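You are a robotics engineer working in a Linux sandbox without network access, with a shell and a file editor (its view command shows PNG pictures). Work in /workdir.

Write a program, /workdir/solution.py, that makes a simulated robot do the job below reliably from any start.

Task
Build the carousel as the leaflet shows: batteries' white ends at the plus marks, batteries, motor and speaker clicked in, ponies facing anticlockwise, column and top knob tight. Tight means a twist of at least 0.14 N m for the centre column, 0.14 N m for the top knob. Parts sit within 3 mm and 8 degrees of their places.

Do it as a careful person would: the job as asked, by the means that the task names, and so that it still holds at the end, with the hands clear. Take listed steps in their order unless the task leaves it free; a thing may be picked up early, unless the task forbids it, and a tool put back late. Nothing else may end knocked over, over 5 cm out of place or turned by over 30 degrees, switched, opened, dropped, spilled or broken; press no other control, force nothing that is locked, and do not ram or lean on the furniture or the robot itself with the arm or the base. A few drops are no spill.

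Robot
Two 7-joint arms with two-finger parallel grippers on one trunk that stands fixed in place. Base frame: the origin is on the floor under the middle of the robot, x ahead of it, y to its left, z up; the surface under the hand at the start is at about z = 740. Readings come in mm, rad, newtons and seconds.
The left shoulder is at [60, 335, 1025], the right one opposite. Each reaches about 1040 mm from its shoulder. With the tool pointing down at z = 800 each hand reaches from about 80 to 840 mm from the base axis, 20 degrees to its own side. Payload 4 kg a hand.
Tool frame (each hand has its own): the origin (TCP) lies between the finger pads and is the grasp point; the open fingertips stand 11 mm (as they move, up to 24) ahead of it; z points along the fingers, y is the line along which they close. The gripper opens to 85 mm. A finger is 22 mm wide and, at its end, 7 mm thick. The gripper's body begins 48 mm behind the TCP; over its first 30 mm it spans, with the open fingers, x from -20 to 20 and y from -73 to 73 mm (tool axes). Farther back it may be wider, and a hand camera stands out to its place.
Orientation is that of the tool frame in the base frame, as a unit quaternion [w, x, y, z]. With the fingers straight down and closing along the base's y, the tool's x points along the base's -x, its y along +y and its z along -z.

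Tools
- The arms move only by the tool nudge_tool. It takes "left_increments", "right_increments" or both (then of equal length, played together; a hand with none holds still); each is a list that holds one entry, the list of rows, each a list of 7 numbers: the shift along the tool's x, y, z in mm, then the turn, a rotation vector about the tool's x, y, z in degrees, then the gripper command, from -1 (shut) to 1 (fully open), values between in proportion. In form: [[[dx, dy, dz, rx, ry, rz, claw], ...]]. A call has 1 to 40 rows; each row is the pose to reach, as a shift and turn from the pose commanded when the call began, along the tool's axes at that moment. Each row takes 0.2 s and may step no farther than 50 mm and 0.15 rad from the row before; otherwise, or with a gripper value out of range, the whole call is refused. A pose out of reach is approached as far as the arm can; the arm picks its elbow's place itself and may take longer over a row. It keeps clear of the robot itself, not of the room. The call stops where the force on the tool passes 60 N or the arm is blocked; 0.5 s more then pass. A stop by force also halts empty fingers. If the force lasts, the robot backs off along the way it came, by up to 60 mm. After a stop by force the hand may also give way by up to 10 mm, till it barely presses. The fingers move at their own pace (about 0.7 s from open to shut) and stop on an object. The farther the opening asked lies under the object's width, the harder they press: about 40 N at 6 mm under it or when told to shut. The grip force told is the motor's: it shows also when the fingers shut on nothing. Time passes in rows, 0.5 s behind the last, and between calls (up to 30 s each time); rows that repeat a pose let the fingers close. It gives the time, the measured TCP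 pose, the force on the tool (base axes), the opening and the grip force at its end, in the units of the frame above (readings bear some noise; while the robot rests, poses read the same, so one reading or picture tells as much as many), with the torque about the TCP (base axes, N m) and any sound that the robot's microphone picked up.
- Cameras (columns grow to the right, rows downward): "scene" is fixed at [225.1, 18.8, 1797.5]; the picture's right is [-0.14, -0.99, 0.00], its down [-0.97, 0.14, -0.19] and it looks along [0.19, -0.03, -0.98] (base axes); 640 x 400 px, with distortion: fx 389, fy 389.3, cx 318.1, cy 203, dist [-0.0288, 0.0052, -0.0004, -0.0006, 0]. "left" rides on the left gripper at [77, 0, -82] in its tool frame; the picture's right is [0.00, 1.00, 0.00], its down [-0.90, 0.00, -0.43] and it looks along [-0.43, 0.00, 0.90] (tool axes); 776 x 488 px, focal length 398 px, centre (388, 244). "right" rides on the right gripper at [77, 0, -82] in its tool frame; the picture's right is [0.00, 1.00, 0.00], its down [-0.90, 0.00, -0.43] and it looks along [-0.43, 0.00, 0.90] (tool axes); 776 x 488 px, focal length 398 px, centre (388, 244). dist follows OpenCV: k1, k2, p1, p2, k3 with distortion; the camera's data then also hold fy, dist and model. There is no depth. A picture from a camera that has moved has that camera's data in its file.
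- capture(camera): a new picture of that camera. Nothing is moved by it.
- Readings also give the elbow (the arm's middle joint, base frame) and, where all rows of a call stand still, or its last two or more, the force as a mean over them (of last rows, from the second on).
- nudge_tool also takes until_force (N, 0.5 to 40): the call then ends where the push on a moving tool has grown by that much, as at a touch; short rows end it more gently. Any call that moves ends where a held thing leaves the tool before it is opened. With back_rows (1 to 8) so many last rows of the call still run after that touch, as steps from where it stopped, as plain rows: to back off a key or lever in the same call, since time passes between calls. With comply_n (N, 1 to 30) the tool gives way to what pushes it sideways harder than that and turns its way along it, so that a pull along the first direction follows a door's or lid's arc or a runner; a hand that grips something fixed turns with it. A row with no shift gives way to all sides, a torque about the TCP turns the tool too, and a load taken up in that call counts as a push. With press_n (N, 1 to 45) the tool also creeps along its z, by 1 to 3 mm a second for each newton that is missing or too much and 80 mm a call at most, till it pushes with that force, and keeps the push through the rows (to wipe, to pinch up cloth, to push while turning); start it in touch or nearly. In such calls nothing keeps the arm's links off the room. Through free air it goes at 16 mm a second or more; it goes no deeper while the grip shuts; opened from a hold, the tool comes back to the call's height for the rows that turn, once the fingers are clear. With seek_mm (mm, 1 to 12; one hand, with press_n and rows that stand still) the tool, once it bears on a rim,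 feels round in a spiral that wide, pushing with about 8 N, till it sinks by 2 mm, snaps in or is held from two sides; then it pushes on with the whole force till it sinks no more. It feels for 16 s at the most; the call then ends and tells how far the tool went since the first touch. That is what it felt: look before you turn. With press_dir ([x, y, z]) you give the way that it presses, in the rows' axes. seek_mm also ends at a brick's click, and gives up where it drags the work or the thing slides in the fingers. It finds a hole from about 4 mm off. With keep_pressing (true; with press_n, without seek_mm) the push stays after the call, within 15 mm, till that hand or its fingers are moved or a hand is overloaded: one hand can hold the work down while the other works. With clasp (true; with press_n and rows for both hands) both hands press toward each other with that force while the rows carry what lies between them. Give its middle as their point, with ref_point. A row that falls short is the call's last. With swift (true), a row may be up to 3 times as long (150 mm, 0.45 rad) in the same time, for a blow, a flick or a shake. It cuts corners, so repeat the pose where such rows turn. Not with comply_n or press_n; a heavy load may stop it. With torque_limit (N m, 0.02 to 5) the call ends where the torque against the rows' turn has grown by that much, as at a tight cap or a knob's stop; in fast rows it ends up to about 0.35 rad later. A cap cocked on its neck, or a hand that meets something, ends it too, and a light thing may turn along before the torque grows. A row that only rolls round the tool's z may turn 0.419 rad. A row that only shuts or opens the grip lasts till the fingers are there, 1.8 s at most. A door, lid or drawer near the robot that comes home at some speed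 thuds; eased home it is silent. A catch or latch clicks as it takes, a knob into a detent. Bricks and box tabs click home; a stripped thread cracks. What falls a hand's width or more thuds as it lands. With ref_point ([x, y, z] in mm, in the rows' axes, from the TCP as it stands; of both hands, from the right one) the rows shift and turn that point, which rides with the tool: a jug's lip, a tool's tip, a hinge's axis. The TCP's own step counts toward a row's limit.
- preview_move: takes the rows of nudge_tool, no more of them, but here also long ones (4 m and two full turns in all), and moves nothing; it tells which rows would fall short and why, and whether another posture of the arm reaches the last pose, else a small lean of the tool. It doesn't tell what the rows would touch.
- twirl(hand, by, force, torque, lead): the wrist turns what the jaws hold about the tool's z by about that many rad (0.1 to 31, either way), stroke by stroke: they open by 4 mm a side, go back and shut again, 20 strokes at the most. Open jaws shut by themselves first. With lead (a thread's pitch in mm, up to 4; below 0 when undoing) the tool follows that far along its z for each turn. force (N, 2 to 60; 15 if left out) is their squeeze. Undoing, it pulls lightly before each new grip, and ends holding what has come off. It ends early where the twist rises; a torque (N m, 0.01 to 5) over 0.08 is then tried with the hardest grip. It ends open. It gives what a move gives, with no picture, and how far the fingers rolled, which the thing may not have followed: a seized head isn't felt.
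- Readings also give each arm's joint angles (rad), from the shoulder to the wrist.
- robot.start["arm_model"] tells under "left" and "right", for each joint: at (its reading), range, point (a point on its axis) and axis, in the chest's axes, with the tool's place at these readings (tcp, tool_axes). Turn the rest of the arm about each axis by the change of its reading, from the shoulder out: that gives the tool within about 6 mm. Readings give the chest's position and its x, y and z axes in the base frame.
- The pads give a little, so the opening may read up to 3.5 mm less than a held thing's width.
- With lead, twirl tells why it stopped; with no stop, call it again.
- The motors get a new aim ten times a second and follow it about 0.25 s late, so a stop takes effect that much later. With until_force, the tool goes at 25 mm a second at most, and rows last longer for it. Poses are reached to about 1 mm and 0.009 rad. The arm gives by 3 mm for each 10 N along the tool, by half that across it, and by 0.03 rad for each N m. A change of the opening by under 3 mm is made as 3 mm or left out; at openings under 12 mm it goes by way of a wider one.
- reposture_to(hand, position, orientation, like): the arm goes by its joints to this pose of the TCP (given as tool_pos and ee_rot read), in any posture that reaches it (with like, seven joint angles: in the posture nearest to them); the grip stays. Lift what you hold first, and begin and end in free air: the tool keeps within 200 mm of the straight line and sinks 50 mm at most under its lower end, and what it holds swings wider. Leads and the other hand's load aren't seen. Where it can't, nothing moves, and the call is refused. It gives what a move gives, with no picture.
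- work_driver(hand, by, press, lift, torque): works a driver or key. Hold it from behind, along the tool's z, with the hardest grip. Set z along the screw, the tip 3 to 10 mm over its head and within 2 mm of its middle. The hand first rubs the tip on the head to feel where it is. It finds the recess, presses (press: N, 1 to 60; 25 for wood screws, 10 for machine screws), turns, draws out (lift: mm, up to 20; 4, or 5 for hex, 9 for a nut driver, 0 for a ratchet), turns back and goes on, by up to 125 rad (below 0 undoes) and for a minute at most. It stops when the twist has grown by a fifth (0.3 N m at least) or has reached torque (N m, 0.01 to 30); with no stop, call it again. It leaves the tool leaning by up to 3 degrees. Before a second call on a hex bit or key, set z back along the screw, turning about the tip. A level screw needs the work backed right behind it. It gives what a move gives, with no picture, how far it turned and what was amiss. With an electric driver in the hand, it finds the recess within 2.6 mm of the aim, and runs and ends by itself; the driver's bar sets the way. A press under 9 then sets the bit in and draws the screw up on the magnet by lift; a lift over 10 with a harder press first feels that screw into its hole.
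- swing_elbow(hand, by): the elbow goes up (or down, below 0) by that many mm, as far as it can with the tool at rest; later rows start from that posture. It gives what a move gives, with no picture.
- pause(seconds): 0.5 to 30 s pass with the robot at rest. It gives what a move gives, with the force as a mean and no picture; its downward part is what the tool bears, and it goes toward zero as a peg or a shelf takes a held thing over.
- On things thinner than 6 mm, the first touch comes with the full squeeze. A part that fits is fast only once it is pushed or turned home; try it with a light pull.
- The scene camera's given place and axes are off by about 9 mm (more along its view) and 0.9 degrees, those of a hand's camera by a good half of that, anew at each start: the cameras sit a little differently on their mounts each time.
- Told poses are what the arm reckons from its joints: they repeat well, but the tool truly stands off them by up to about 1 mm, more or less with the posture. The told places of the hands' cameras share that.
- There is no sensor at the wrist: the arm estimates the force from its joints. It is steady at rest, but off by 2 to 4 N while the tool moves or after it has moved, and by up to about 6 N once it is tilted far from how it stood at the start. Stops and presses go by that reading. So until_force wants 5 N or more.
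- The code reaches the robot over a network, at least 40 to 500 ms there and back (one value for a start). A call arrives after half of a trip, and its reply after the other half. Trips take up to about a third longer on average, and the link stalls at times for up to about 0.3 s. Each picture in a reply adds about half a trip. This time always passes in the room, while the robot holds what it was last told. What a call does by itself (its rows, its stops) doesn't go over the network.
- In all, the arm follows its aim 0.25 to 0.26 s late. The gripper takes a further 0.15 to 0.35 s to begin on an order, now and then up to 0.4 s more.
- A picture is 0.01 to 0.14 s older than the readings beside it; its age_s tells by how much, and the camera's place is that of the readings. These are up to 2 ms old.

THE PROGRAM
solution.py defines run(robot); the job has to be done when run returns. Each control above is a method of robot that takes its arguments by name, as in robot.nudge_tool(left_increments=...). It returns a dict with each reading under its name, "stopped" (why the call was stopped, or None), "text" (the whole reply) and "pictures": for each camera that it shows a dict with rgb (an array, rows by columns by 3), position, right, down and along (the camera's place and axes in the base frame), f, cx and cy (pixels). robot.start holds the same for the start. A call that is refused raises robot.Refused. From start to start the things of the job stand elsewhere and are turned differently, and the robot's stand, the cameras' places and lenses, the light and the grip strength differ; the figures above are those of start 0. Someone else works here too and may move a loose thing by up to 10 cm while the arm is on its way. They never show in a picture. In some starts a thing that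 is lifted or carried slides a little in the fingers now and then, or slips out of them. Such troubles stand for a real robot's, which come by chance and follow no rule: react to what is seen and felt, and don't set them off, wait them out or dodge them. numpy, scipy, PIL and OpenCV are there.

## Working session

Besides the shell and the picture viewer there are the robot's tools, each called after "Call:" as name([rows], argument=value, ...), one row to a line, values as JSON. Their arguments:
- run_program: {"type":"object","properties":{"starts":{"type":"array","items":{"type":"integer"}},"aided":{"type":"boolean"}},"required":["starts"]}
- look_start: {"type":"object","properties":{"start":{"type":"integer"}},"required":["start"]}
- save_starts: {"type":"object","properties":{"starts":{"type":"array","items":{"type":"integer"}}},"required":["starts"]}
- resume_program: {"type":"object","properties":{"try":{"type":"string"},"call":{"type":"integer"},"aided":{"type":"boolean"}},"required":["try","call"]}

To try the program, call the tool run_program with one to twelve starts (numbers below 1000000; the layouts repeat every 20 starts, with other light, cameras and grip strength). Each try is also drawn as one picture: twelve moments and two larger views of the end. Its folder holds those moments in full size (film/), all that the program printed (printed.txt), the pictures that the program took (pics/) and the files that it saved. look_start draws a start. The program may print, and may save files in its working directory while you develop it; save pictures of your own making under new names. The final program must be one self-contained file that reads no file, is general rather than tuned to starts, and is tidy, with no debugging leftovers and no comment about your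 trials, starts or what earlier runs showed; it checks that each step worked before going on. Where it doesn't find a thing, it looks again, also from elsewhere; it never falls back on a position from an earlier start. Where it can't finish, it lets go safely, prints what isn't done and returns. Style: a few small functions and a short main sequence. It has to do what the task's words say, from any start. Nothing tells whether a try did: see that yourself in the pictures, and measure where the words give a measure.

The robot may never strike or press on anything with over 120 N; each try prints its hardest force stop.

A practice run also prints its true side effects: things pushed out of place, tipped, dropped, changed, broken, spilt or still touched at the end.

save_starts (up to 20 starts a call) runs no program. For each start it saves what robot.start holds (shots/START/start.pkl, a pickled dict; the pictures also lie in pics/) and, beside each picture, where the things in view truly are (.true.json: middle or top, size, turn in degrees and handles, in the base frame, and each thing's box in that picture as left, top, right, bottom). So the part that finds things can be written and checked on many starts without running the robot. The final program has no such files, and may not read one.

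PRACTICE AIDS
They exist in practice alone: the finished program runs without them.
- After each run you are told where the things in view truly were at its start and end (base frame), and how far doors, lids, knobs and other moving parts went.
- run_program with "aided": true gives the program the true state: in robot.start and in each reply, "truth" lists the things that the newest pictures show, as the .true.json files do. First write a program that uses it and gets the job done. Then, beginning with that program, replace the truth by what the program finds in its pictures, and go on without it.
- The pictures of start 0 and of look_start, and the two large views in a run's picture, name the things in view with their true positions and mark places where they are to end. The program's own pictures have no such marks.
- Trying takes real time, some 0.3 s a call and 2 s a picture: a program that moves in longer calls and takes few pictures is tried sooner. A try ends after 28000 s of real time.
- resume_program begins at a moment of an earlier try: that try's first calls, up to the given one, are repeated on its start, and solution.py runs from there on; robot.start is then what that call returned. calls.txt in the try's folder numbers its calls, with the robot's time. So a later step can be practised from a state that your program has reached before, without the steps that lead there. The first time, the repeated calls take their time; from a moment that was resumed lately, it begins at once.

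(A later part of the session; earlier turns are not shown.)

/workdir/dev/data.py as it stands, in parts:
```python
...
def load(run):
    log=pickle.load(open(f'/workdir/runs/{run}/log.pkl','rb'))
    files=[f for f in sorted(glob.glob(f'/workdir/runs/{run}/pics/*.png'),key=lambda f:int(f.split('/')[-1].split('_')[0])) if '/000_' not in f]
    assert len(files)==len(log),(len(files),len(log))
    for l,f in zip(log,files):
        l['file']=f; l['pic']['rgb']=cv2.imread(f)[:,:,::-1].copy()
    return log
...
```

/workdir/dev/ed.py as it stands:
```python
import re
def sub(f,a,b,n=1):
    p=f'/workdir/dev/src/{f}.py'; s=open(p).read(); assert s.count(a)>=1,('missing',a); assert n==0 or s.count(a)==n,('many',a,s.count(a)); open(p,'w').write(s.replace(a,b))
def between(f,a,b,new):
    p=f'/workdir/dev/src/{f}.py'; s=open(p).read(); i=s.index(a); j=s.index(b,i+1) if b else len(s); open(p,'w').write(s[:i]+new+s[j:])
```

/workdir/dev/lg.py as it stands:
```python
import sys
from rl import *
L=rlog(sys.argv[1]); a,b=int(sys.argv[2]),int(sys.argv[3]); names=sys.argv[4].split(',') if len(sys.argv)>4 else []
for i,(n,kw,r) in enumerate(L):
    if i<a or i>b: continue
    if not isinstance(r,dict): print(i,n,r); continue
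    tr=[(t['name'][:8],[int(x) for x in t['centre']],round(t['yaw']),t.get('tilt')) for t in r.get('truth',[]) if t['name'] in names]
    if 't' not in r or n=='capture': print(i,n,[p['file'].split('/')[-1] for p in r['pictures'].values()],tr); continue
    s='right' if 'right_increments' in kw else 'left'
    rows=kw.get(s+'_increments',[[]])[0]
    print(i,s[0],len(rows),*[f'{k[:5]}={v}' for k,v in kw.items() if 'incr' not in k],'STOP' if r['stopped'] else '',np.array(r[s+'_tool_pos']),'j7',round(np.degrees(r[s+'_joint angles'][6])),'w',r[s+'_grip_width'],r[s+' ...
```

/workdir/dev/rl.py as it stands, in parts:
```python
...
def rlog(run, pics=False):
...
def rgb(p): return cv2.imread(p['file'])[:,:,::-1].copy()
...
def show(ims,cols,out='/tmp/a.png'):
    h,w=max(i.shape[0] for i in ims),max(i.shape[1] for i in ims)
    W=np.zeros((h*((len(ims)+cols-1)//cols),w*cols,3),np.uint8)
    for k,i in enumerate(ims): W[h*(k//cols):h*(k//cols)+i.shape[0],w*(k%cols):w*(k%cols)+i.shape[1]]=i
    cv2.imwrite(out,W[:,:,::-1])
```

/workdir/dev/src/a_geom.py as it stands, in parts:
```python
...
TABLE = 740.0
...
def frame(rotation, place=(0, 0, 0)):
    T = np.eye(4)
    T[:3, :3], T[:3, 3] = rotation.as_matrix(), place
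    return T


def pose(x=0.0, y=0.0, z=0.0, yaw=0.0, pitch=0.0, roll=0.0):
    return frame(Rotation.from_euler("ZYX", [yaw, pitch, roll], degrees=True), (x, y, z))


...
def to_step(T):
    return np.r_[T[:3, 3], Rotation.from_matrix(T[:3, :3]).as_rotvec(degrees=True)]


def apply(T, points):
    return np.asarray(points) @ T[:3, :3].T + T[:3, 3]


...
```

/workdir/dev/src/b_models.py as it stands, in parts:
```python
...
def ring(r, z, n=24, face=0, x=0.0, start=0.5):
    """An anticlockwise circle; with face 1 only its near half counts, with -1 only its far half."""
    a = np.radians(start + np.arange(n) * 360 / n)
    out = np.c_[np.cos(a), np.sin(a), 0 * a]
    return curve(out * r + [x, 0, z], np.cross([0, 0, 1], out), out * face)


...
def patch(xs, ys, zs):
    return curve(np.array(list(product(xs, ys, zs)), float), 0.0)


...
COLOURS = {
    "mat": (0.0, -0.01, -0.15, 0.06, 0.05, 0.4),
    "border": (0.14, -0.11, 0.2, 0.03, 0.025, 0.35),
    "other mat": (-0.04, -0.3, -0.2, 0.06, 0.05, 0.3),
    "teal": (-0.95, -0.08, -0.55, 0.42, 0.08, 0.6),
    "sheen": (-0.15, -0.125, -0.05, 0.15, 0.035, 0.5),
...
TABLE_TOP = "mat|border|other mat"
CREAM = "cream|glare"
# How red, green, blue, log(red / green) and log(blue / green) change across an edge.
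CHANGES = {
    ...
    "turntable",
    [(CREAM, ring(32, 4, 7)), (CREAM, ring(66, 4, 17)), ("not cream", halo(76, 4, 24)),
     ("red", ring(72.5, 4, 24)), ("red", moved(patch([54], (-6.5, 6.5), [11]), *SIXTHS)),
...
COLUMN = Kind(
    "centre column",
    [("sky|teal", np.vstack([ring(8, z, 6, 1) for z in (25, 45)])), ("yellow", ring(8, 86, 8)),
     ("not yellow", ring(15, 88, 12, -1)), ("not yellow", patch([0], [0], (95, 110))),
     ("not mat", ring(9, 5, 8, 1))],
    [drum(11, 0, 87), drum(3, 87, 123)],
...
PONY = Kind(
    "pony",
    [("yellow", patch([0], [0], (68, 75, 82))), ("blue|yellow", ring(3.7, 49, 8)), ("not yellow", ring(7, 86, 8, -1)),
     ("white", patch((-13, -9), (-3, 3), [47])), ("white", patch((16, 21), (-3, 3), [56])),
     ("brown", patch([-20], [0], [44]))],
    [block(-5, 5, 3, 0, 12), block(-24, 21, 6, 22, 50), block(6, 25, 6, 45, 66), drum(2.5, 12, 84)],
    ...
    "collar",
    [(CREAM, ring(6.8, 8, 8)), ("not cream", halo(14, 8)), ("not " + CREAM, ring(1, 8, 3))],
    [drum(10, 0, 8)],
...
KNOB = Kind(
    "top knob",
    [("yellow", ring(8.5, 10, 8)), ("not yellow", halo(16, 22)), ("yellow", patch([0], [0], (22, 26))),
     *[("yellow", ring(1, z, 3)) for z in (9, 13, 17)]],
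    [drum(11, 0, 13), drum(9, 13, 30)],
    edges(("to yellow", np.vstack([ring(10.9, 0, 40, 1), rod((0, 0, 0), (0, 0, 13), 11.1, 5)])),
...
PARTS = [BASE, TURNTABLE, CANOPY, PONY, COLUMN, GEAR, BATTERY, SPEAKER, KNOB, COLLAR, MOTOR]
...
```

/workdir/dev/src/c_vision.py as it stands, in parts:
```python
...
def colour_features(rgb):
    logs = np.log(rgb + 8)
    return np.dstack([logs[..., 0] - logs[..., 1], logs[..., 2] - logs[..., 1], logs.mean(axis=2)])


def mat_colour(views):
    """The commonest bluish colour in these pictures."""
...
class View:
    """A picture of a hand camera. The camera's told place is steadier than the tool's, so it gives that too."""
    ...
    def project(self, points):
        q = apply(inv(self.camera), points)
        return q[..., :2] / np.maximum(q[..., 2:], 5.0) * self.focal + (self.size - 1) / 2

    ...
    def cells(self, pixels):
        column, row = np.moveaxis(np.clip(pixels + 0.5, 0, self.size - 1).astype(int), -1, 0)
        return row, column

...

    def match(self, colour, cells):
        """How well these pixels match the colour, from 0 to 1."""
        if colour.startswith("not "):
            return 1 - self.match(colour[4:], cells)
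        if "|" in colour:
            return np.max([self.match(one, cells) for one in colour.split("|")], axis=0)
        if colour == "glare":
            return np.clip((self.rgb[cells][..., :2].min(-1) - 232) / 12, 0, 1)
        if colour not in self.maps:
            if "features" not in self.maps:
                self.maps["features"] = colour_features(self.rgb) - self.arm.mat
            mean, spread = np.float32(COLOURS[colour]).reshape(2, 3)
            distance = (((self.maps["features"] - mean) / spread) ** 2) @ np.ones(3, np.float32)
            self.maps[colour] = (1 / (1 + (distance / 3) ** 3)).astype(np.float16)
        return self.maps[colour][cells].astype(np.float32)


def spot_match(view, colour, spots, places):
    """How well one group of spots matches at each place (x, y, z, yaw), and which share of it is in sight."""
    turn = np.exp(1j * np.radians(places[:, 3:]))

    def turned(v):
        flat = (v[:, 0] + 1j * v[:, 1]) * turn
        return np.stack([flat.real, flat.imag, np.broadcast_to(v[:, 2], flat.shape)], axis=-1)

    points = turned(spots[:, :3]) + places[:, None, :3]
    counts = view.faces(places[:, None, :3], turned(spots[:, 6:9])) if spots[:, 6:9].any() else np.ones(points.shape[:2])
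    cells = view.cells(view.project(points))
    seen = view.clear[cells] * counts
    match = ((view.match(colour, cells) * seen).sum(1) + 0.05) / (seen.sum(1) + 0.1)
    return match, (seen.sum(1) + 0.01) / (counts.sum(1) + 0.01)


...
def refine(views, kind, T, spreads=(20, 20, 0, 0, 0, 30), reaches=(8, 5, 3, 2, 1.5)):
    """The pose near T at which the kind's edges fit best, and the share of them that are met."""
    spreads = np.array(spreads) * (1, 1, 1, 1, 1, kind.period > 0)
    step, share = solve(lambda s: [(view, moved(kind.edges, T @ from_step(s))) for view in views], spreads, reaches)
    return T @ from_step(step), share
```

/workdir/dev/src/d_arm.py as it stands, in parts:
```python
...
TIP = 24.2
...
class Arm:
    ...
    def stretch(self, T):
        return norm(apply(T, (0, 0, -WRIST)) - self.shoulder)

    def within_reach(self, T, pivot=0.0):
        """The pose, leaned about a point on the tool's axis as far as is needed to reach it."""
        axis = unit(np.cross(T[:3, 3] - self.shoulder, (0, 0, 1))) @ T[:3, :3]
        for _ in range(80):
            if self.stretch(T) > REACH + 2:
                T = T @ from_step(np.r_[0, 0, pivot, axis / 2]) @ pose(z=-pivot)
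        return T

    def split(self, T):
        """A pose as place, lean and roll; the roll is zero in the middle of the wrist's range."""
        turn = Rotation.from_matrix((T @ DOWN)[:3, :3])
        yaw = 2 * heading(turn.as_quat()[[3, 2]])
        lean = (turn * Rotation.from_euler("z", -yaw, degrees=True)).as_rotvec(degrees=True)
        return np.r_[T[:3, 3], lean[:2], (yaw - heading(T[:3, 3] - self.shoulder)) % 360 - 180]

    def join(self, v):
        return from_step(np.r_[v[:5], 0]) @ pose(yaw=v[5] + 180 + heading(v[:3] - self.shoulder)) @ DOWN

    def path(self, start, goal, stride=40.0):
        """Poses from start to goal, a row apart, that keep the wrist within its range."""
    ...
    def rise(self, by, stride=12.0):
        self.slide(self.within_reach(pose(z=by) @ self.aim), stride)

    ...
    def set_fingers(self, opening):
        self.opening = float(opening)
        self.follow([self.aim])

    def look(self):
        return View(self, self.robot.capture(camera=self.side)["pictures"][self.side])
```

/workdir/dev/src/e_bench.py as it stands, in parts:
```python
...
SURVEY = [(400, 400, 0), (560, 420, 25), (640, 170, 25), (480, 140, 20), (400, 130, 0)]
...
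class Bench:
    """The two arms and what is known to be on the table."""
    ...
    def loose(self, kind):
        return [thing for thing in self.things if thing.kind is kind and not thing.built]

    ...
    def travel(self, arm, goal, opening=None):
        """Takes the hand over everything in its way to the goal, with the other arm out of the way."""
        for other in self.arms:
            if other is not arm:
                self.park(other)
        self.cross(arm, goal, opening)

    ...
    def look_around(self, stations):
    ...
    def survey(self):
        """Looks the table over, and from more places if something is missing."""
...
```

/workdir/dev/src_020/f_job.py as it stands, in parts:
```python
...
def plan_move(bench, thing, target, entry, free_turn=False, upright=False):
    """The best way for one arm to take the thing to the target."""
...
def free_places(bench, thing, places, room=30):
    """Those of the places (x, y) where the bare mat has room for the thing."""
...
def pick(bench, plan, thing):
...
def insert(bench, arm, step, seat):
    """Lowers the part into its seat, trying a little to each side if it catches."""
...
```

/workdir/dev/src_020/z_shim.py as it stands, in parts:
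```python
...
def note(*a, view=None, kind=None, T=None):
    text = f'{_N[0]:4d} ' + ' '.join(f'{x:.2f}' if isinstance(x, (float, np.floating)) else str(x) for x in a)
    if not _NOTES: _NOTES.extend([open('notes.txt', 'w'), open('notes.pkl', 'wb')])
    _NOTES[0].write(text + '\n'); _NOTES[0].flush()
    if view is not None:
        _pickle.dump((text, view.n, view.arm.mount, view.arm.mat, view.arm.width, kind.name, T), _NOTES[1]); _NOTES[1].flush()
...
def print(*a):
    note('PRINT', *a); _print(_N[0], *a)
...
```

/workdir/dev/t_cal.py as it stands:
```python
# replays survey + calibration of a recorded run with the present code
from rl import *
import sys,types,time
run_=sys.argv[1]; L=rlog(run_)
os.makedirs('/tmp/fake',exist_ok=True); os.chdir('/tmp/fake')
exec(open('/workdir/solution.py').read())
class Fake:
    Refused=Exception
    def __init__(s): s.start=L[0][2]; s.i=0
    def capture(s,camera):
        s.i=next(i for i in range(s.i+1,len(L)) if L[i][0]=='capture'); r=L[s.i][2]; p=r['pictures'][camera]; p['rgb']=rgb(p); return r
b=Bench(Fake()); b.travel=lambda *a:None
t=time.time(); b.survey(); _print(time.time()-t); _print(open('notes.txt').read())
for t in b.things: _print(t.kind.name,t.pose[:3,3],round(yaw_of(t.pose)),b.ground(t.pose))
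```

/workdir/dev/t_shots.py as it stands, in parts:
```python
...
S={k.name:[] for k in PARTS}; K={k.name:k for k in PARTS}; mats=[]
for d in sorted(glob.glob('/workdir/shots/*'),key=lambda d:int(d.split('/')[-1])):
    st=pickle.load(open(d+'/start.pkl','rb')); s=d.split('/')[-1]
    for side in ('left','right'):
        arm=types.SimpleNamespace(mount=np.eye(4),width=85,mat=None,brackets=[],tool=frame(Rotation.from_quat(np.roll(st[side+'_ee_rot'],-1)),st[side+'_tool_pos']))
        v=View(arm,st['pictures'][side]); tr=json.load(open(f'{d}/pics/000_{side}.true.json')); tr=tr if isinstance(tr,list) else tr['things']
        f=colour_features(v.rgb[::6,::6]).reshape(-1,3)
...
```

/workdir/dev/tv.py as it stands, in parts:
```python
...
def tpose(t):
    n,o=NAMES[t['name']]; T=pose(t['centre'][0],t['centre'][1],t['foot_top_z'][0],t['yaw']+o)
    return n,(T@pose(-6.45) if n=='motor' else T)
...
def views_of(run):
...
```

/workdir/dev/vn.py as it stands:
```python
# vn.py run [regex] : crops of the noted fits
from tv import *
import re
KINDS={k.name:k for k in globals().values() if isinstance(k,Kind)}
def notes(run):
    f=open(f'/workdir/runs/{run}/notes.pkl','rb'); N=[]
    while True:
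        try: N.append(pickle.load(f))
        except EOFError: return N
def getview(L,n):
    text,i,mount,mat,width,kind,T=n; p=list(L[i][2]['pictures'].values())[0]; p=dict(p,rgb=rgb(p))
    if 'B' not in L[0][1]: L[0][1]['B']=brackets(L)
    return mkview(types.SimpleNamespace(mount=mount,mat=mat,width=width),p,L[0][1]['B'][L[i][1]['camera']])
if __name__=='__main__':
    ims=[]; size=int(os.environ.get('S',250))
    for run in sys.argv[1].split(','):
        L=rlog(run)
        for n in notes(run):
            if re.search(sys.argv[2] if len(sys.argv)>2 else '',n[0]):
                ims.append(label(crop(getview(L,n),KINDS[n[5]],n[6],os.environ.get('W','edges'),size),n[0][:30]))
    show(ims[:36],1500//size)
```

View /tmp/a.png

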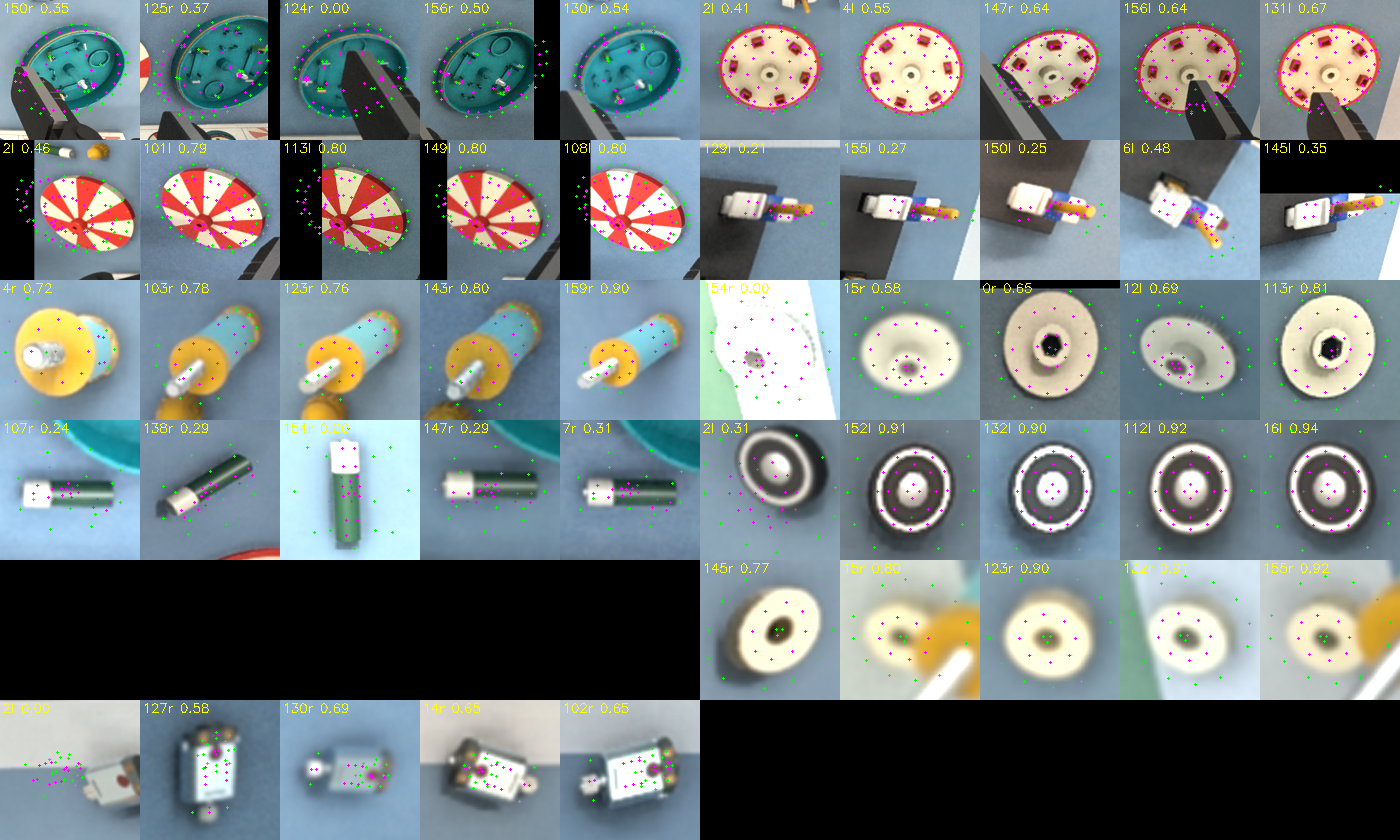

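```bash
cd /workdir/dev; mkdir -p tests; cat > build.sh <<'E'
cd /workdir/dev/src; cat a_geom.py b_models.py c_vision.py d_arm.py e_bench.py f_job.py ${1:+../tests/$1.py} z_shim.py > /workdir/solution.py
E
cat > tests/drop.py <<'E'


def orbit(bench, arm, centre, height=150):
    for roll in (-135, -45, 45, 135):
        over = arm.join(np.r_[centre[:2], TABLE + height, 0, 0, roll]) @ pose(x=10)
        bench.travel(arm, arm.within_reach(over, height), 85)
        v = arm.look(); note('orbit', view=v, kind=PONY, T=np.eye(4))


def run(robot):
    rng = np.random.default_rng(int(abs(robot.start['left_tool_pos'][1]) * 10))
    bench = Bench(robot); bench.survey(); spots = []
    for kind, mode in ((PONY, 'mat'), (PONY, 'stand'), (PONY, 'stand'), (COLUMN, 'mat'), (KNOB, 'mat')):
        things = bench.loose(kind); thing = max(things, key=lambda t: t.pose[0, 3] + rng.uniform(0, 30))
        target = thing.pose
        if mode == 'mat':
            target = min(free_places(bench, thing, product(range(400, 640, 30), range(-330, 331, 30)), 45), key=lambda p: norm(p[:2, 3] - (480, 0)))
        plan = plan_move(bench, thing, target, 15, free_turn=mode == 'mat'); arm = plan.arm
        try:
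            pick(bench, plan, thing)
            a = rng.uniform(0, 360)
            T = pose(z=14) @ plan.target @ pose(yaw=a) @ pose(x=5, pitch={PONY: 6, COLUMN: 20, KNOB: 0}[kind]) @ pose(yaw=-a) @ inv(arm.hold)
            if kind is KNOB: T = arm.join(np.r_[T[:3, 3], 0, 0, 0]) @ pose(z=TIP, pitch=52) @ pose(z=-TIP)
            bench.travel(arm, T)
            thing.pose = pose(*target[:2, 3], TABLE); thing.built = True; arm.load = None
            arm.set_fingers(70); arm.rise(50)
            spots.append((arm, target[:3, 3]))
        except Trouble as e: print(e); arm.load = None
    for arm, c in spots: orbit(bench, arm, c)
    bench.look_around(SURVEY)
    for v in bench.views[-10:]: note('survey', view=v, kind=PONY, T=np.eye(4))
    arm = bench.arms[0]; out = []
    for place in ((430, 150), (520, -50)):
        for roll in range(-135, 136, 45):
            start = arm.join(np.r_[place, TABLE + 200, 0, 0, roll]); bench.travel(arm, start)
            for pitch, z in ((55, 25), (45, 25), (-35, 90), (-45, 90)):
                goal = pose(z=z - 200) @ start @ pose(pitch=pitch); over = pose(z=120) @ goal
                P = (arm.path(arm.aim, over) + arm.path(over, goal))[:40]
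                r = robot.preview_move(left_increments=[[[*to_step(inv(arm.aim) @ T).tolist(), 1] for T in P]])
                note('PREVIEW', place, roll, pitch, round(arm.stretch(over)), round(arm.stretch(goal)), r['text'][:300].replace('\n', ' | '))
E
sh build.sh drop
```

```text
(no output)
```

Call:
run_program(starts=[8,11,154], aided=true)

```text
start 8: the program crashed; ended at 159 s after 64 calls; force stops 0; side effects: none; picture: runs/024_start8/film.png
truly, at the start (base frame, mm): carousel base middle [640.0, 12.0, 768.0], turned 8.0 degrees; crown gear middle [492.0, -449.0, 748.0], turned -144.0 degrees; turntable middle [592.0, 210.0, 748.0], turned 86.0 degrees; pony middle [401.0, 262.0, 787.0], turned -91.0 degrees; pony middle [400.0, 196.0, 787.0], turned -91.0 degrees; pony middle [398.0, 130.0, 787.0], turned -91.0 degrees; pony middle [451.0, 260.0, 787.0], turned -91.0 degrees; pony middle [450.0, 194.0, 787.0], turned -91.0 degrees; pony middle [448.0, 128.0, 787.0], turned -91.0 degrees; striped canopy middle [616.0, -225.0, 760.0], turned -81.0 degrees; collar middle [498.0, -282.0, 744.0], turned 75.0 degrees; battery middle [391.0, -362.0, 747.0], turned -156.0 degrees; battery middle [366.0, -273.0, 747.0], turned 134.0 degrees; carousel motor middle [410.0, -95.0, 747.0], turned 51.0 degrees; speaker middle [407.0, -18.0, 746.0], turned 51.0 degrees; centre column middle [608.0, -407.0, 801.0], turned -94.0 degrees
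truly, at the end (base frame, mm): carousel base middle [640.0, 12.0, 768.0], turned 8.0 degrees; crown gear middle [492.0, -449.0, 748.0], turned -144.0 degrees; turntable middle [592.0, 210.0, 748.0], turned 86.0 degrees; pony middle [401.0, 262.0, 787.0], turned -91.0 degrees; pony middle [400.0, 196.0, 787.0], turned -91.0 degrees; pony middle [398.0, 130.0, 787.0], turned -91.0 degrees; pony middle [451.0, 260.0, 787.0], turned -91.0 degrees; pony middle [450.0, 194.0, 787.0], turned -91.0 degrees; pony middle [448.0, 128.0, 787.0], turned -91.0 degrees; striped canopy middle [616.0, -225.0, 760.0], turned -81.0 degrees; collar middle [498.0, -282.0, 744.0], turned 75.0 degrees; battery middle [391.0, -362.0, 747.0], turned -156.0 degrees; battery middle [366.0, -273.0, 747.0], turned 134.0 degrees; carousel motor middle [410.0, -95.0, 747.0], turned 51.0 degrees; speaker middle [407.0, -18.0, 746.0], turned 51.0 degrees; centre column middle [608.0, -407.0, 801.0], turned -94.0 degrees
Traceback (most recent call last):
  File "solution.py", line 1342, in run
    try: _run(_Log(robot))
         ~~~~^^^^^^^^^^^^^
  File "solution.py", line 1277, in run
    target = min(free_places(bench, thing, product(range(400, 640, 30), range(-330, 331, 30)), 45), key=lambda p: norm(p[:2, 3] - (480, 0)))
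ValueError: min() iterable argument is empty

start 11: the program ran to its end; ended at 330 s after 169 calls; force stops 0; side effects: none; picture: runs/024_start11/film.png
truly, at the start (base frame, mm): carousel base middle [515.0, -47.0, 768.0], turned -109.0 degrees; crown gear middle [396.0, -288.0, 748.0], turned -68.0 degrees; turntable middle [612.0, 247.0, 748.0], turned 136.0 degrees; pony middle [351.0, 257.0, 787.0], turned -91.0 degrees; pony middle [350.0, 191.0, 787.0], turned -91.0 degrees; pony middle [348.0, 125.0, 787.0], turned -91.0 degrees; pony middle [401.0, 256.0, 787.0], turned -91.0 degrees; pony middle [400.0, 190.0, 787.0], turned -91.0 degrees; pony middle [398.0, 124.0, 787.0], turned -91.0 degrees; striped canopy middle [546.0, -261.0, 760.0], turned -94.0 degrees; collar middle [511.0, -396.0, 744.0], turned 97.0 degrees; battery middle [324.0, -326.0, 747.0], turned -142.0 degrees; battery middle [400.0, -379.0, 747.0], turned -166.0 degrees; carousel motor middle [300.0, -47.0, 747.0], turned -67.0 degrees; speaker middle [375.0, -64.0, 746.0], turned -110.0 degrees; centre column middle [636.0, -403.0, 801.0], turned -93.0 degrees
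truly, at the end (base frame, mm): carousel base middle [515.0, -47.0, 768.0], turned -109.0 degrees; crown gear middle [396.0, -288.0, 748.0], turned -68.0 degrees; turntable middle [612.0, 247.0, 748.0], turned 136.0 degrees; pony middle [351.0, 256.0, 787.0], turned -92.0 degrees; pony middle [349.0, 190.0, 787.0], turned -92.0 degrees; pony middle [347.0, 124.0, 787.0], turned -92.0 degrees; pony middle [481.0, 57.0, 761.0], turned -122.0 degrees; pony middle [399.0, 185.0, 787.0], turned -90.0 degrees; pony middle [394.0, 16.0, 761.0], turned -96.0 degrees; striped canopy middle [546.0, -261.0, 760.0], turned -94.0 degrees; collar middle [511.0, -396.0, 744.0], turned 97.0 degrees; battery middle [324.0, -326.0, 747.0], turned -142.0 degrees; battery middle [400.0, -379.0, 747.0], turned -166.0 degrees; carousel motor middle [300.0, -47.0, 747.0], turned -67.0 degrees; speaker middle [375.0, -64.0, 746.0], turned -110.0 degrees; centre column middle [636.0, -403.0, 801.0], turned -93.0 degrees
68 the pony slipped out of the fingers
69 the arm was stopped: stopped in row 1 (left hand): the held thing left the tool; the commanded pose is now the measured one
169 TROUBLE a pose is out of reach

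start 154: the program ran to its end; ended at 494 s after 219 calls; force stops 0; side effects: none; picture: runs/024_start154/film.png
truly, at the start (base frame, mm): carousel base middle [694.0, 55.0, 768.0], turned -92.0 degrees; crown gear middle [606.0, -397.0, 748.0], turned 132.0 degrees; turntable middle [709.0, 265.0, 748.0], turned -106.0 degrees; pony middle [445.0, 308.0, 787.0], turned -73.0 degrees; pony middle [465.0, 245.0, 787.0], turned -73.0 degrees; pony middle [484.0, 182.0, 787.0], turned -73.0 degrees; pony middle [493.0, 323.0, 787.0], turned -73.0 degrees; pony middle [513.0, 260.0, 787.0], turned -73.0 degrees; pony middle [532.0, 197.0, 787.0], turned -73.0 degrees; striped canopy middle [656.0, -193.0, 760.0], turned 176.0 degrees; collar middle [786.0, -328.0, 744.0], turned 64.0 degrees; battery middle [454.0, -170.0, 747.0], turned -82.0 degrees; battery middle [465.0, -231.0, 747.0], turned 90.0 degrees; carousel motor middle [430.0, -42.0, 747.0], turned 163.0 degrees; speaker middle [524.0, 54.0, 746.0], turned 167.0 degrees; centre column middle [704.0, -337.0, 801.0], turned -114.0 degrees
truly, at the end (base frame, mm): carousel base middle [694.0, 55.0, 768.0], turned -92.0 degrees; crown gear middle [606.0, -397.0, 748.0], turned 132.0 degrees; turntable middle [709.0, 265.0, 748.0], turned -106.0 degrees; pony middle [445.0, 308.0, 787.0], turned -73.0 degrees; pony middle [460.0, 243.0, 787.0], turned -73.0 degrees; pony middle [484.0, 182.0, 787.0], turned -73.0 degrees; pony middle [480.0, 267.0, 751.0], turned 7.0 degrees; pony middle [549.0, 279.0, 747.0], turned -86.0 degrees; pony middle [462.0, -397.0, 761.0], turned -90.0 degrees; striped canopy middle [656.0, -193.0, 760.0], turned 176.0 degrees; collar middle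 [786.0, -328.0, 744.0], turned 64.0 degrees; battery middle [454.0, -170.0, 747.0], turned -82.0 degrees; battery middle [465.0, -231.0, 747.0], turned 90.0 degrees; carousel motor middle [430.0, -42.0, 747.0], turned 163.0 degrees; centre column middle [407.0, 123.0, 751.0], turned -161.0 degrees; top knob middle [416.0, -304.0, 755.0], turned 176.0 degrees
124 the arm fell short of its goal
219 TROUBLE a pose is out of reach
```

```bash
cd /workdir/dev; for s in 8 11 154; do cut -c1-250 ../runs/024_start$s/notes.txt | grep -v "orbit\|survey\|   > "; done; python lg.py 024_start11 66 70 pony | cut -c1-330; python t_cal.py 024_start8
```

```text
  30 calib right canopy [ 4.29 -0.1   1.46  0.33 -0.06  0.22] 0.97
  39 calib left turntable [-1.83 -0.87  4.03  0.31  0.08 -0.13] 0.97
  39 missing ['centre column']
  64 missing []
  30 calib right canopy [ 2.96 -0.83 -3.41  0.    0.44 -0.24] 0.97
  39 calib left turntable [-5.04  1.57  5.37  0.25  0.47 -1.32] 0.98
  39 missing []
  41 sight pony 0.62 0.72 [-3.56  2.28  0.    0.    0.   -1.99]
  45 gripped pony 4.80 35.3
  52 sight pony 0.65 0.71 [ 0.05 -1.08 -0.    0.    0.   -1.03]
  56 gripped pony 4.80 34.0
  63 sight pony 0.66 0.77 [-2.63  0.12  0.    0.    0.   -3.71]
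  67 gripped pony 4.80 34.8
  68 PRINT the pony slipped out of the fingers
  69 PRINT the arm was stopped: stopped in row 1 (left hand): the held thing left the tool; the commanded pose is now the measured one
  73 sight top knob 0.81 0.84 [-2.07 -2.25 -0.    0.    0.    0.  ]
  77 gripped top knob 21.60 37.9
 134 PREVIEW (430, 150) -135 55 621 625 every row is in reach
 135 PREVIEW (430, 150) -135 45 595 591 every row is in reach
 136 PREVIEW (430, 150) -135 -35 362 320 every row is in reach
 137 PREVIEW (430, 150) -135 -45 334 303 every row is in reach
 139 PREVIEW (430, 150) -90 55 487 492 every row is in reach
 140 PREVIEW (430, 150) -90 45 475 470 every row is in reach
 141 PREVIEW (430, 150) -90 -35 485 454 every row is in reach
 142 PREVIEW (430, 150) -90 -45 490 469 every row is in reach
 144 PREVIEW (430, 150) -45 55 298 306 every row is in reach
 145 PREVIEW (430, 150) -45 45 312 304 every row is in reach
 146 PREVIEW (430, 150) -45 -35 582 557 every row is in reach
 147 PREVIEW (430, 150) -45 -45 607 590 every row is in reach
 149 PREVIEW (430, 150) 0 55 164 180 left hand would fall short: row 6, 7, 8, 9, 10, 11 (row 6: joint 4 at its end (1 is at the shoulder); short by 7.0 mm and 0.122 rad; no clear posture reaches the last pose from here; it does with the tool turned b
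 150 PREVIEW (430, 150) 0 45 210 199 left hand would fall short: row 6, 7, 8, 9, 10 (row 6: joint 4 at its end (1 is at the shoulder); short by 7.0 mm and 0.105 rad; no clear posture reaches the last pose from here; it does with the tool turned by [-
 151 PREVIEW (430, 150) 0 -35 618 595 every row is in reach
 152 PREVIEW (430, 150) 0 -45 649 633 every row is in reach
 154 PREVIEW (430, 150) 45 55 298 306 every row is in reach
 155 PREVIEW (430, 150) 45 45 312 304 every row is in reach
 156 PREVIEW (430, 150) 45 -35 582 557 every row is in reach
 157 PREVIEW (430, 150) 45 -45 607 590 every row is in reach
 159 PREVIEW (430, 150) 90 55 487 492 every row is in reach
 160 PREVIEW (430, 150) 90 45 475 470 every row is in reach
 161 PREVIEW (430, 150) 90 -35 485 454 every row is in reach
 162 PREVIEW (430, 150) 90 -45 490 469 every row is in reach
 164 PREVIEW (430, 150) 135 55 621 625 every row is in reach
 165 PREVIEW (430, 150) 135 45 595 591 every row is in reach
 166 PREVIEW (430, 150) 135 -35 362 320 every row is in reach
 167 PREVIEW (430, 150) 135 -45 334 303 every row is in reach
 169 PRINT TROUBLE a pose is out of reach
  30 calib right canopy [ 3.2   1.31 -1.    0.31 -0.42 -0.06] 0.94
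  39 calib left turntable [ 0.28 -0.72  3.67  0.24 -0.21  0.22] 0.96
  39 missing ['crown gear']
  64 missing ['crown gear', 'battery']
  66 sight pony 0.20 0.69 [ 1.04 -1.97 -0.    0.    0.   -1.95]
  66 sight pony 0.20 0.69 [ 1.04 -1.97 -0.    0.    0.   -1.95]
  68 sight pony 0.15 0.71 [ 0.61 -1.47 -0.    0.    0.   -2.31]
  68 sight pony 0.15 0.71 [ 0.61 -1.47 -0.    0.    0.   -2.31]
  70 sight pony 0.67 0.71 [ 1.3  -2.45 -0.    0.    0.   -1.76]
  74 gripped pony 4.80 36.9
  82 sight pony 0.50 0.65 [ 0.69  0.28 -0.    0.    0.    0.78]
  86 gripped pony 4.80 36.7
  93 sight pony 0.53 0.64 [ 0.56 -0.04  0.    0.    0.   -0.48]
  97 gripped pony 4.80 36.8
 105 sight centre column 0.84 0.83 [0.05 0.39 0.   0.   0.   0.  ]
 109 gripped centre column 21.80 40.3
 117 sight top knob 0.85 0.77 [-0.4  -2.42  0.    0.    0.    0.  ]
 121 gripped top knob 21.80 39.8
 124 PRINT the arm fell short of its goal
 184 PREVIEW (430, 150) -135 55 621 625 every row is in reach
 185 PREVIEW (430, 150) -135 45 595 591 every row is in reach
 186 PREVIEW (430, 150) -135 -35 362 320 every row is in reach
 187 PREVIEW (430, 150) -135 -45 334 303 every row is in reach
 189 PREVIEW (430, 150) -90 55 487 492 every row is in reach
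 190 PREVIEW (430, 150) -90 45 475 470 every row is in reach
 191 PREVIEW (430, 150) -90 -35 485 454 every row is in reach
 192 PREVIEW (430, 150) -90 -45 490 469 every row is in reach
 194 PREVIEW (430, 150) -45 55 298 306 every row is in reach
 195 PREVIEW (430, 150) -45 45 312 304 every row is in reach
 196 PREVIEW (430, 150) -45 -35 582 557 every row is in reach
 197 PREVIEW (430, 150) -45 -45 607 590 every row is in reach
 199 PREVIEW (430, 150) 0 55 164 180 left hand would fall short: row 6, 7, 8, 9, 10, 11 (row 6: joint 4 at its end (1 is at the shoulder); short by 7.0 mm and 0.122 rad; no clear posture reaches the last pose from here; it does with the tool turned b
 200 PREVIEW (430, 150) 0 45 210 199 left hand would fall short: row 6, 7, 8, 9, 10 (row 6: joint 4 at its end (1 is at the shoulder); short by 6.0 mm and 0.087 rad; no clear posture reaches the last pose from here; it does with the tool turned by [-
 201 PREVIEW (430, 150) 0 -35 618 595 every row is in reach
 202 PREVIEW (430, 150) 0 -45 649 633 every row is in reach
 204 PREVIEW (430, 150) 45 55 298 306 every row is in reach
 205 PREVIEW (430, 150) 45 45 312 304 every row is in reach
 206 PREVIEW (430, 150) 45 -35 582 557 every row is in reach
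 207 PREVIEW (430, 150) 45 -45 607 590 every row is in reach
 209 PREVIEW (430, 150) 90 55 487 492 every row is in reach
 210 PREVIEW (430, 150) 90 45 475 470 every row is in reach
 211 PREVIEW (430, 150) 90 -35 485 454 every row is in reach
 212 PREVIEW (430, 150) 90 -45 490 469 every row is in reach
 214 PREVIEW (430, 150) 135 55 621 625 every row is in reach
 215 PREVIEW (430, 150) 135 45 595 591 every row is in reach
 216 PREVIEW (430, 150) 135 -35 362 320 every row is in reach
 217 PREVIEW (430, 150) 135 -45 334 303 every row is in reach
 219 PRINT TROUBLE a pose is out of reach
66 l 6 until=10  [400.5 188.  837. ] j7 -14 w 18.9 0.0 F [-1.6, 1.2, -0.4] M 0.02 ('pony', [351, 256, 787], -92, 0) ('pony', [350, 190, 787], -92, 0) ('pony', [348, 124, 787], -92, 0) ('pony', [481, 57, 761], -122, 77) ('pony', [400, 189, 787], -92, 0) ('pony', [394, 16, 761], -96, 77)
67 l 1  [400.6 188.2 837.1] j7 -14 w 4.8 34.8 F [-1.7, 1.9, -0.3] M 0.02 ('pony', [351, 256, 787], -92, 0) ('pony', [350, 190, 787], -92, 0) ('pony', [348, 124, 787], -92, 0) ('pony', [481, 57, 761], -122, 77) ('pony', [400, 188, 787], -92, 1) ('pony', [394, 16, 761], -96, 77)
68 l 3  [400.4 187.9 859.3] j7 -15 w 0.0 15.4 F [-0.1, 1.6, -0.6] M -0.14 ('pony', [351, 256, 787], -92, 0) ('pony', [349, 190, 787], -92, 0) ('pony', [347, 124, 787], -92, 0) ('pony', [481, 57, 761], -122, 77) ('pony', [399, 185, 787], -90, 6) ('pony', [394, 16, 761], -96, 77)
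69 l 1 STOP [400.1 187.9 862.4] j7 -15 w 0.0 30.8 F [-0.5, 1.4, -1.4] M -0.13 ('pony', [351, 256, 787], -92, 0) ('pony', [349, 190, 787], -92, 0) ('pony', [347, 124, 787], -92, 0) ('pony', [481, 57, 761], -122, 77) ('pony', [399, 185, 787], -90, 6) ('pony', [394, 16, 761], -96, 77)
70 l 1  [399.9 188.  868.7] j7 -15 w 0.0 30.8 F [-0.1, 0.8, -0.7] M -0.1 ('pony', [351, 256, 787], -92, 0) ('pony', [349, 190, 787], -92, 0) ('pony', [347, 124, 787], -92, 0) ('pony', [481, 57, 761], -122, 77) ('pony', [399, 185, 787], -90, 6) ('pony', [394, 16, 761], -96, 77)
35.93999934196472
   0 calib right canopy [ 4.29 -0.1   1.46  0.33 -0.06  0.22] 0.97
   0 calib left turntable [-1.83 -0.87  4.03  0.31  0.08 -0.13] 0.97
   0 missing []

base [640.15  12.09 740.  ] 98 740.0
turntable [594.17 209.55 740.  ] 26 740.0
canopy [ 617.57 -225.9   740.  ] 9 740.0
pony [402.07 130.43 745.  ] -91 745.0
pony [401.56 194.8  745.  ] -92 745.0
pony [403.8  261.73 745.  ] -90 745.0
pony [450.9  129.04 745.  ] -91 745.0
pony [452.15 194.51 745.  ] -90 745.0
pony [453.71 260.45 745.  ] -92 745.0
centre column [ 607.1 -406.4  740. ] 0 740.0
crown gear [ 491.27 -448.75  740.  ] 14 740.0
battery [ 366.85 -271.62  740.  ] -136 740.0
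battery [ 392.24 -360.81  740.  ] -65 740.0
speaker [407.5  -16.99 740.  ] 0 740.0
top knob [ 382.3  -441.06  740.  ] 0 740.0
collar [ 498.05 -281.45  740.  ] 0 740.0
motor [404.24 -88.71 740.  ] -35 740.0
leaflet [785.3  -47.48 740.  ] 1 740.0
cell rest [ 408.48 -193.72  740.  ] 90 744.0
pony stand [428.65 190.23 740.  ] 88 745.0
```

```bash
cd /workdir/dev; python - <<'E'
from vn import *
ims=[]
for run,idx in (('024_start11',(0,1,4,5)),('024_start154',(4,5,6,13))):
    L=rlog(run); N=[n for n in notes(run) if 'orbit' in n[0]]
    ims+=[cv2.resize(getview(L,N[i]).rgb.astype(np.uint8),None,fx=0.66,fy=0.66,interpolation=cv2.INTER_AREA) for i in idx]
show(ims+[cv2.resize(rgb(rlog('024_start8')[0][2]['pictures']['scene']),(512,320))],3)
E
```

```text
(no output)
```

View /tmp/a.png

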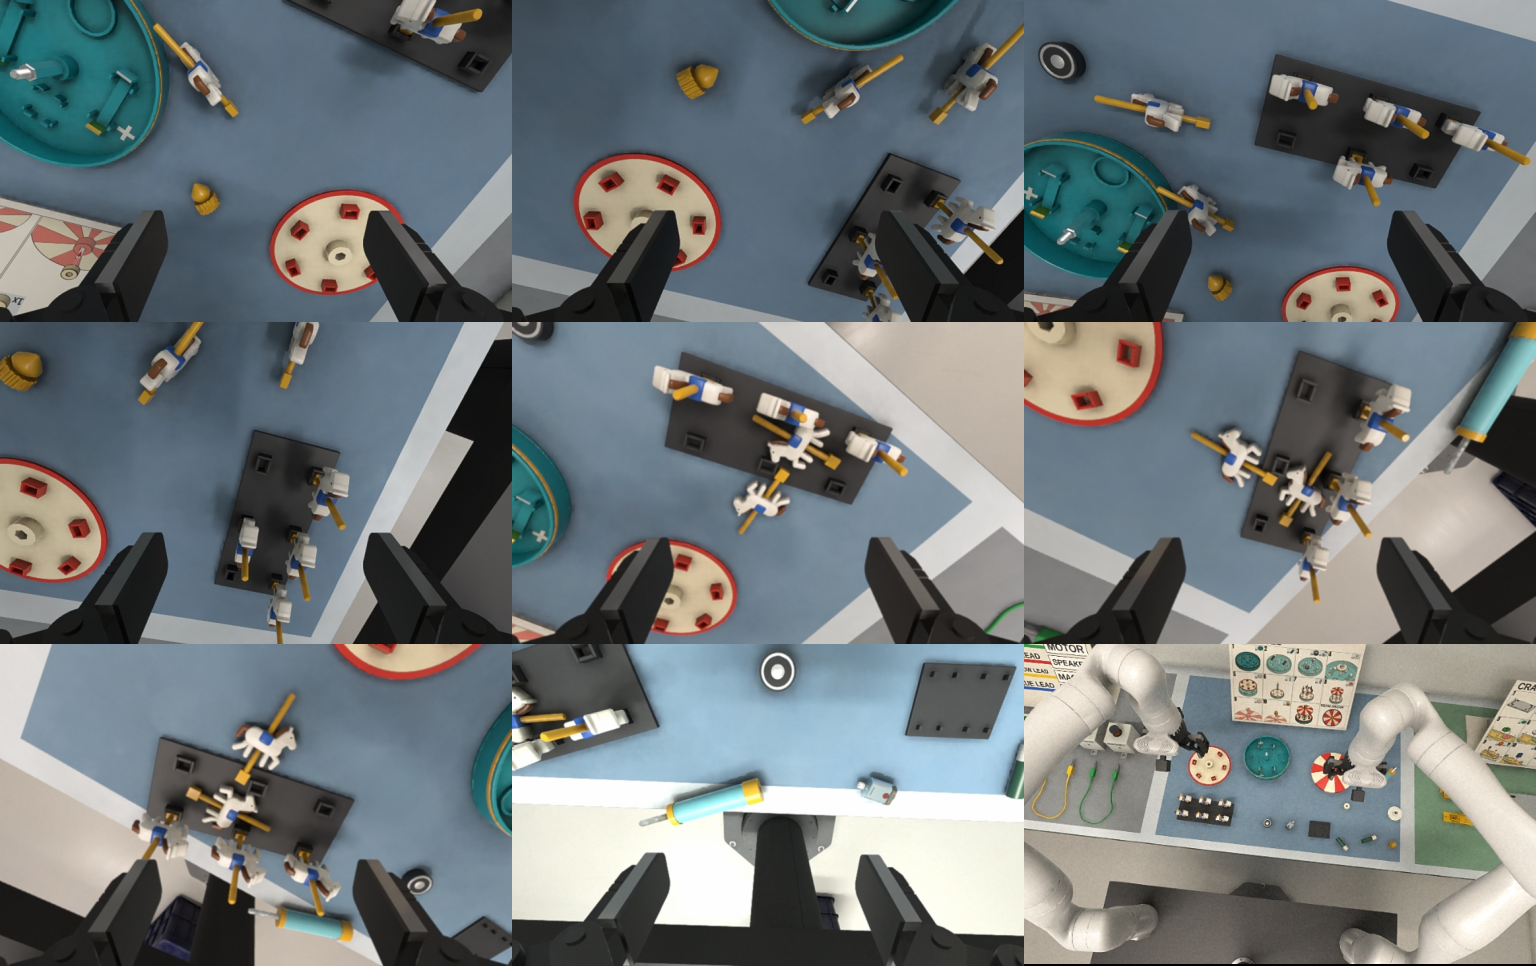

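```bash
cd /workdir/dev; python - <<'E'
from tv import *
V,truth,arms=views_of('024_start154')
R=[v for v in V if v.arm.side=='right' and v.i<65]
print(arms['right'].mat,len(R))
for v in R:
    try: print(v.i,mat_colour([v]),end='; ')
    except Exception as e: pass
show([cv2.resize(v.rgb.astype(np.uint8),None,fx=0.5,fy=0.5,interpolation=cv2.INTER_AREA) for v in R[:5]+R[6:7]+R[9:]],4)
E
```

```text
[-0.19  0.1   5.22] 15
14 [-0.18  0.1   5.22]; 16 [-0.19  0.1   5.14]; 18 [-0.19  0.1   5.26]; 20 [-0.19  0.1   5.21]; 22 [-0.19  0.1   5.27]; 24 [-0.19  0.1   5.28]; 26 [-0.19  0.1   5.3 ]; 28 [-0.19  0.1   5.23]; 30 [-0.19  0.1   5.33]; 54 [-0.18  0.1   5.3 ]; 56 [-0.19  0.1   5.2 ]; 58 [-0.19  0.1   5.12]; 60 [-0.19  0.1   5.25]; 62 [-0.19  0.1   5.17]; 64 [-0.19  0.1   5.3 ]; 
```

View /tmp/a.png

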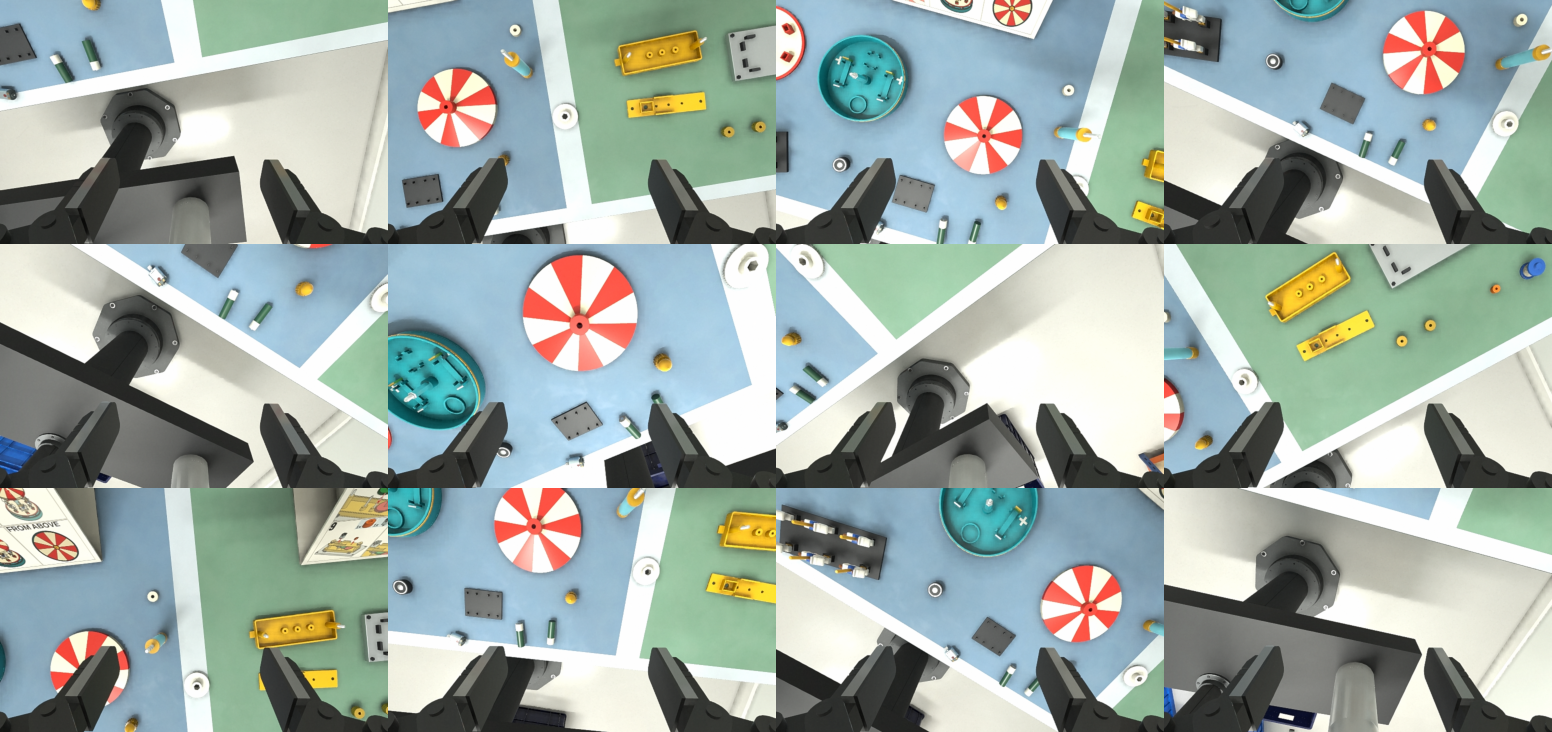

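```bash
cd /workdir/dev; cat > /tmp/e.py <<'E'
import sys; sys.path.insert(0,'/workdir/dev')
from ed import *
sub('b_models','CREAM = "cream|glare"\n','')
sub('b_models','"not " + CREAM','"not cream"'); sub('b_models','CREAM','"cream"',0)
between('c_vision','    def match(self, colour, cells):','def spot_match','''    def match(self, colour, cells, clipped=0.9):
        """How well these pixels match the colour, from 0 to 1. Clipped pixels may be of any light colour."""
        if colour.startswith("not "):
            return 1 - self.match(colour[4:], cells, 0.5)
        if "|" in colour:
            return np.max([self.match(one, cells, clipped) for one in colour.split("|")], axis=0)
        mean, spread = np.float32(COLOURS[colour]).reshape(2, 3)
        if not self.maps:
            self.maps["features"] = colour_features(self.rgb) - self.arm.mat
            self.maps["glare"] = np.clip((self.rgb[..., :2].min(-1) - 238) / 10, 0, 1)
        if colour not in self.maps:
            distance = (((self.maps["features"] - mean) / spread) ** 2) @ np.ones(3, np.float32)
            self.maps[colour] = (1 / (1 + (distance / 3) ** 3)).astype(np.float16)
        match = self.maps[colour][cells].astype(np.float32)
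        return match + (clipped - match) * self.maps["glare"][cells] if mean[2] > 0.1 else match


''')
E
python /tmp/e.py; cat > /tmp/g.py <<'E'
import sys; sys.path.insert(0,'/workdir/dev')
from tv import *
F={'battery':[],'crown gear':[]}; K={k.name:k for k in PARTS}
for d in sorted(glob.glob('/workdir/shots/*'),key=lambda d:int(d.split('/')[-1])):
    st=pickle.load(open(d+'/start.pkl','rb')); s=d.split('/')[-1]
    for side in ('left','right'):
        arm=types.SimpleNamespace(mount=np.eye(4),width=85,mat=None,brackets=[],tool=frame(Rotation.from_quat(np.roll(st[side+'_ee_rot'],-1)),st[side+'_tool_pos']))
        v=View(arm,st['pictures'][side]); tr=json.load(open(f'{d}/pics/000_{side}.true.json')); tr=tr if isinstance(tr,list) else tr['things']
        f=colour_features(v.rgb)
        arm.mat=mat_colour([v])
        if (norm(f[::6,::6,:2]-arm.mat[:2],axis=2)<.05).mean()<0.1: continue
        for t in tr:
            if t['name'] not in F: continue
            n,T=tpose(t); k=K[n]
            if v.clear[v.cells(v.project(apply(T,np.vstack(k.solids))))].mean()<1: continue
            T,sh=refine([v],k,T,reaches=(10,8,5,3,2))
            if sh<0.45: continue
            P=patch(np.arange(-20,6,3),(-4,-2,0,2,4),[7]) if n=='battery' else ring(2,15,8)
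            F[n].append((s+side[0],f[v.cells(v.project(apply(T,P[:,:3])))]-arm.mat))
for n,R in F.items():
    A=np.vstack([r[1] for r in R]); print(n,len(R)); print(np.percentile(A,[2,10,25,50,75,90,98],axis=0).T)
    M=np.array([np.median(r[1],0) for r in R]); print(np.percentile(M,[0,5,50,95,100],axis=0).T); print(np.corrcoef(A.T))
E
python /tmp/g.py 2>&1 | grep -v Warn
```

```text
battery 126
[[-0.32 -0.28 -0.25 -0.2  -0.12 -0.03  0.05]
 [-0.39 -0.37 -0.36 -0.34 -0.31 -0.26 -0.22]
 [-0.94 -0.8  -0.7  -0.6  -0.47 -0.25 -0.01]]
[[-0.28 -0.26 -0.19 -0.06 -0.02]
 [-0.38 -0.37 -0.34 -0.28 -0.25]
 [-0.73 -0.69 -0.59 -0.38 -0.25]]
[[1.   0.88 0.86]
 [0.88 1.   0.71]
 [0.86 0.71 1.  ]]
crown gear 58
[[ 0.02  0.09  0.18  0.19  0.2   0.21  0.22]
 [-0.23 -0.22 -0.21 -0.2  -0.18 -0.08 -0.01]
 [-1.63 -1.33 -0.68 -0.42 -0.31 -0.23 -0.16]]
[[ 0.02  0.05  0.19  0.21  0.21]
 [-0.22 -0.22 -0.2  -0.04 -0.02]
 [-1.64 -1.42 -0.4  -0.27 -0.21]]
[[ 1.   -0.87  0.84]
 [-0.87  1.   -0.76]
 [ 0.84 -0.76  1.  ]]
```

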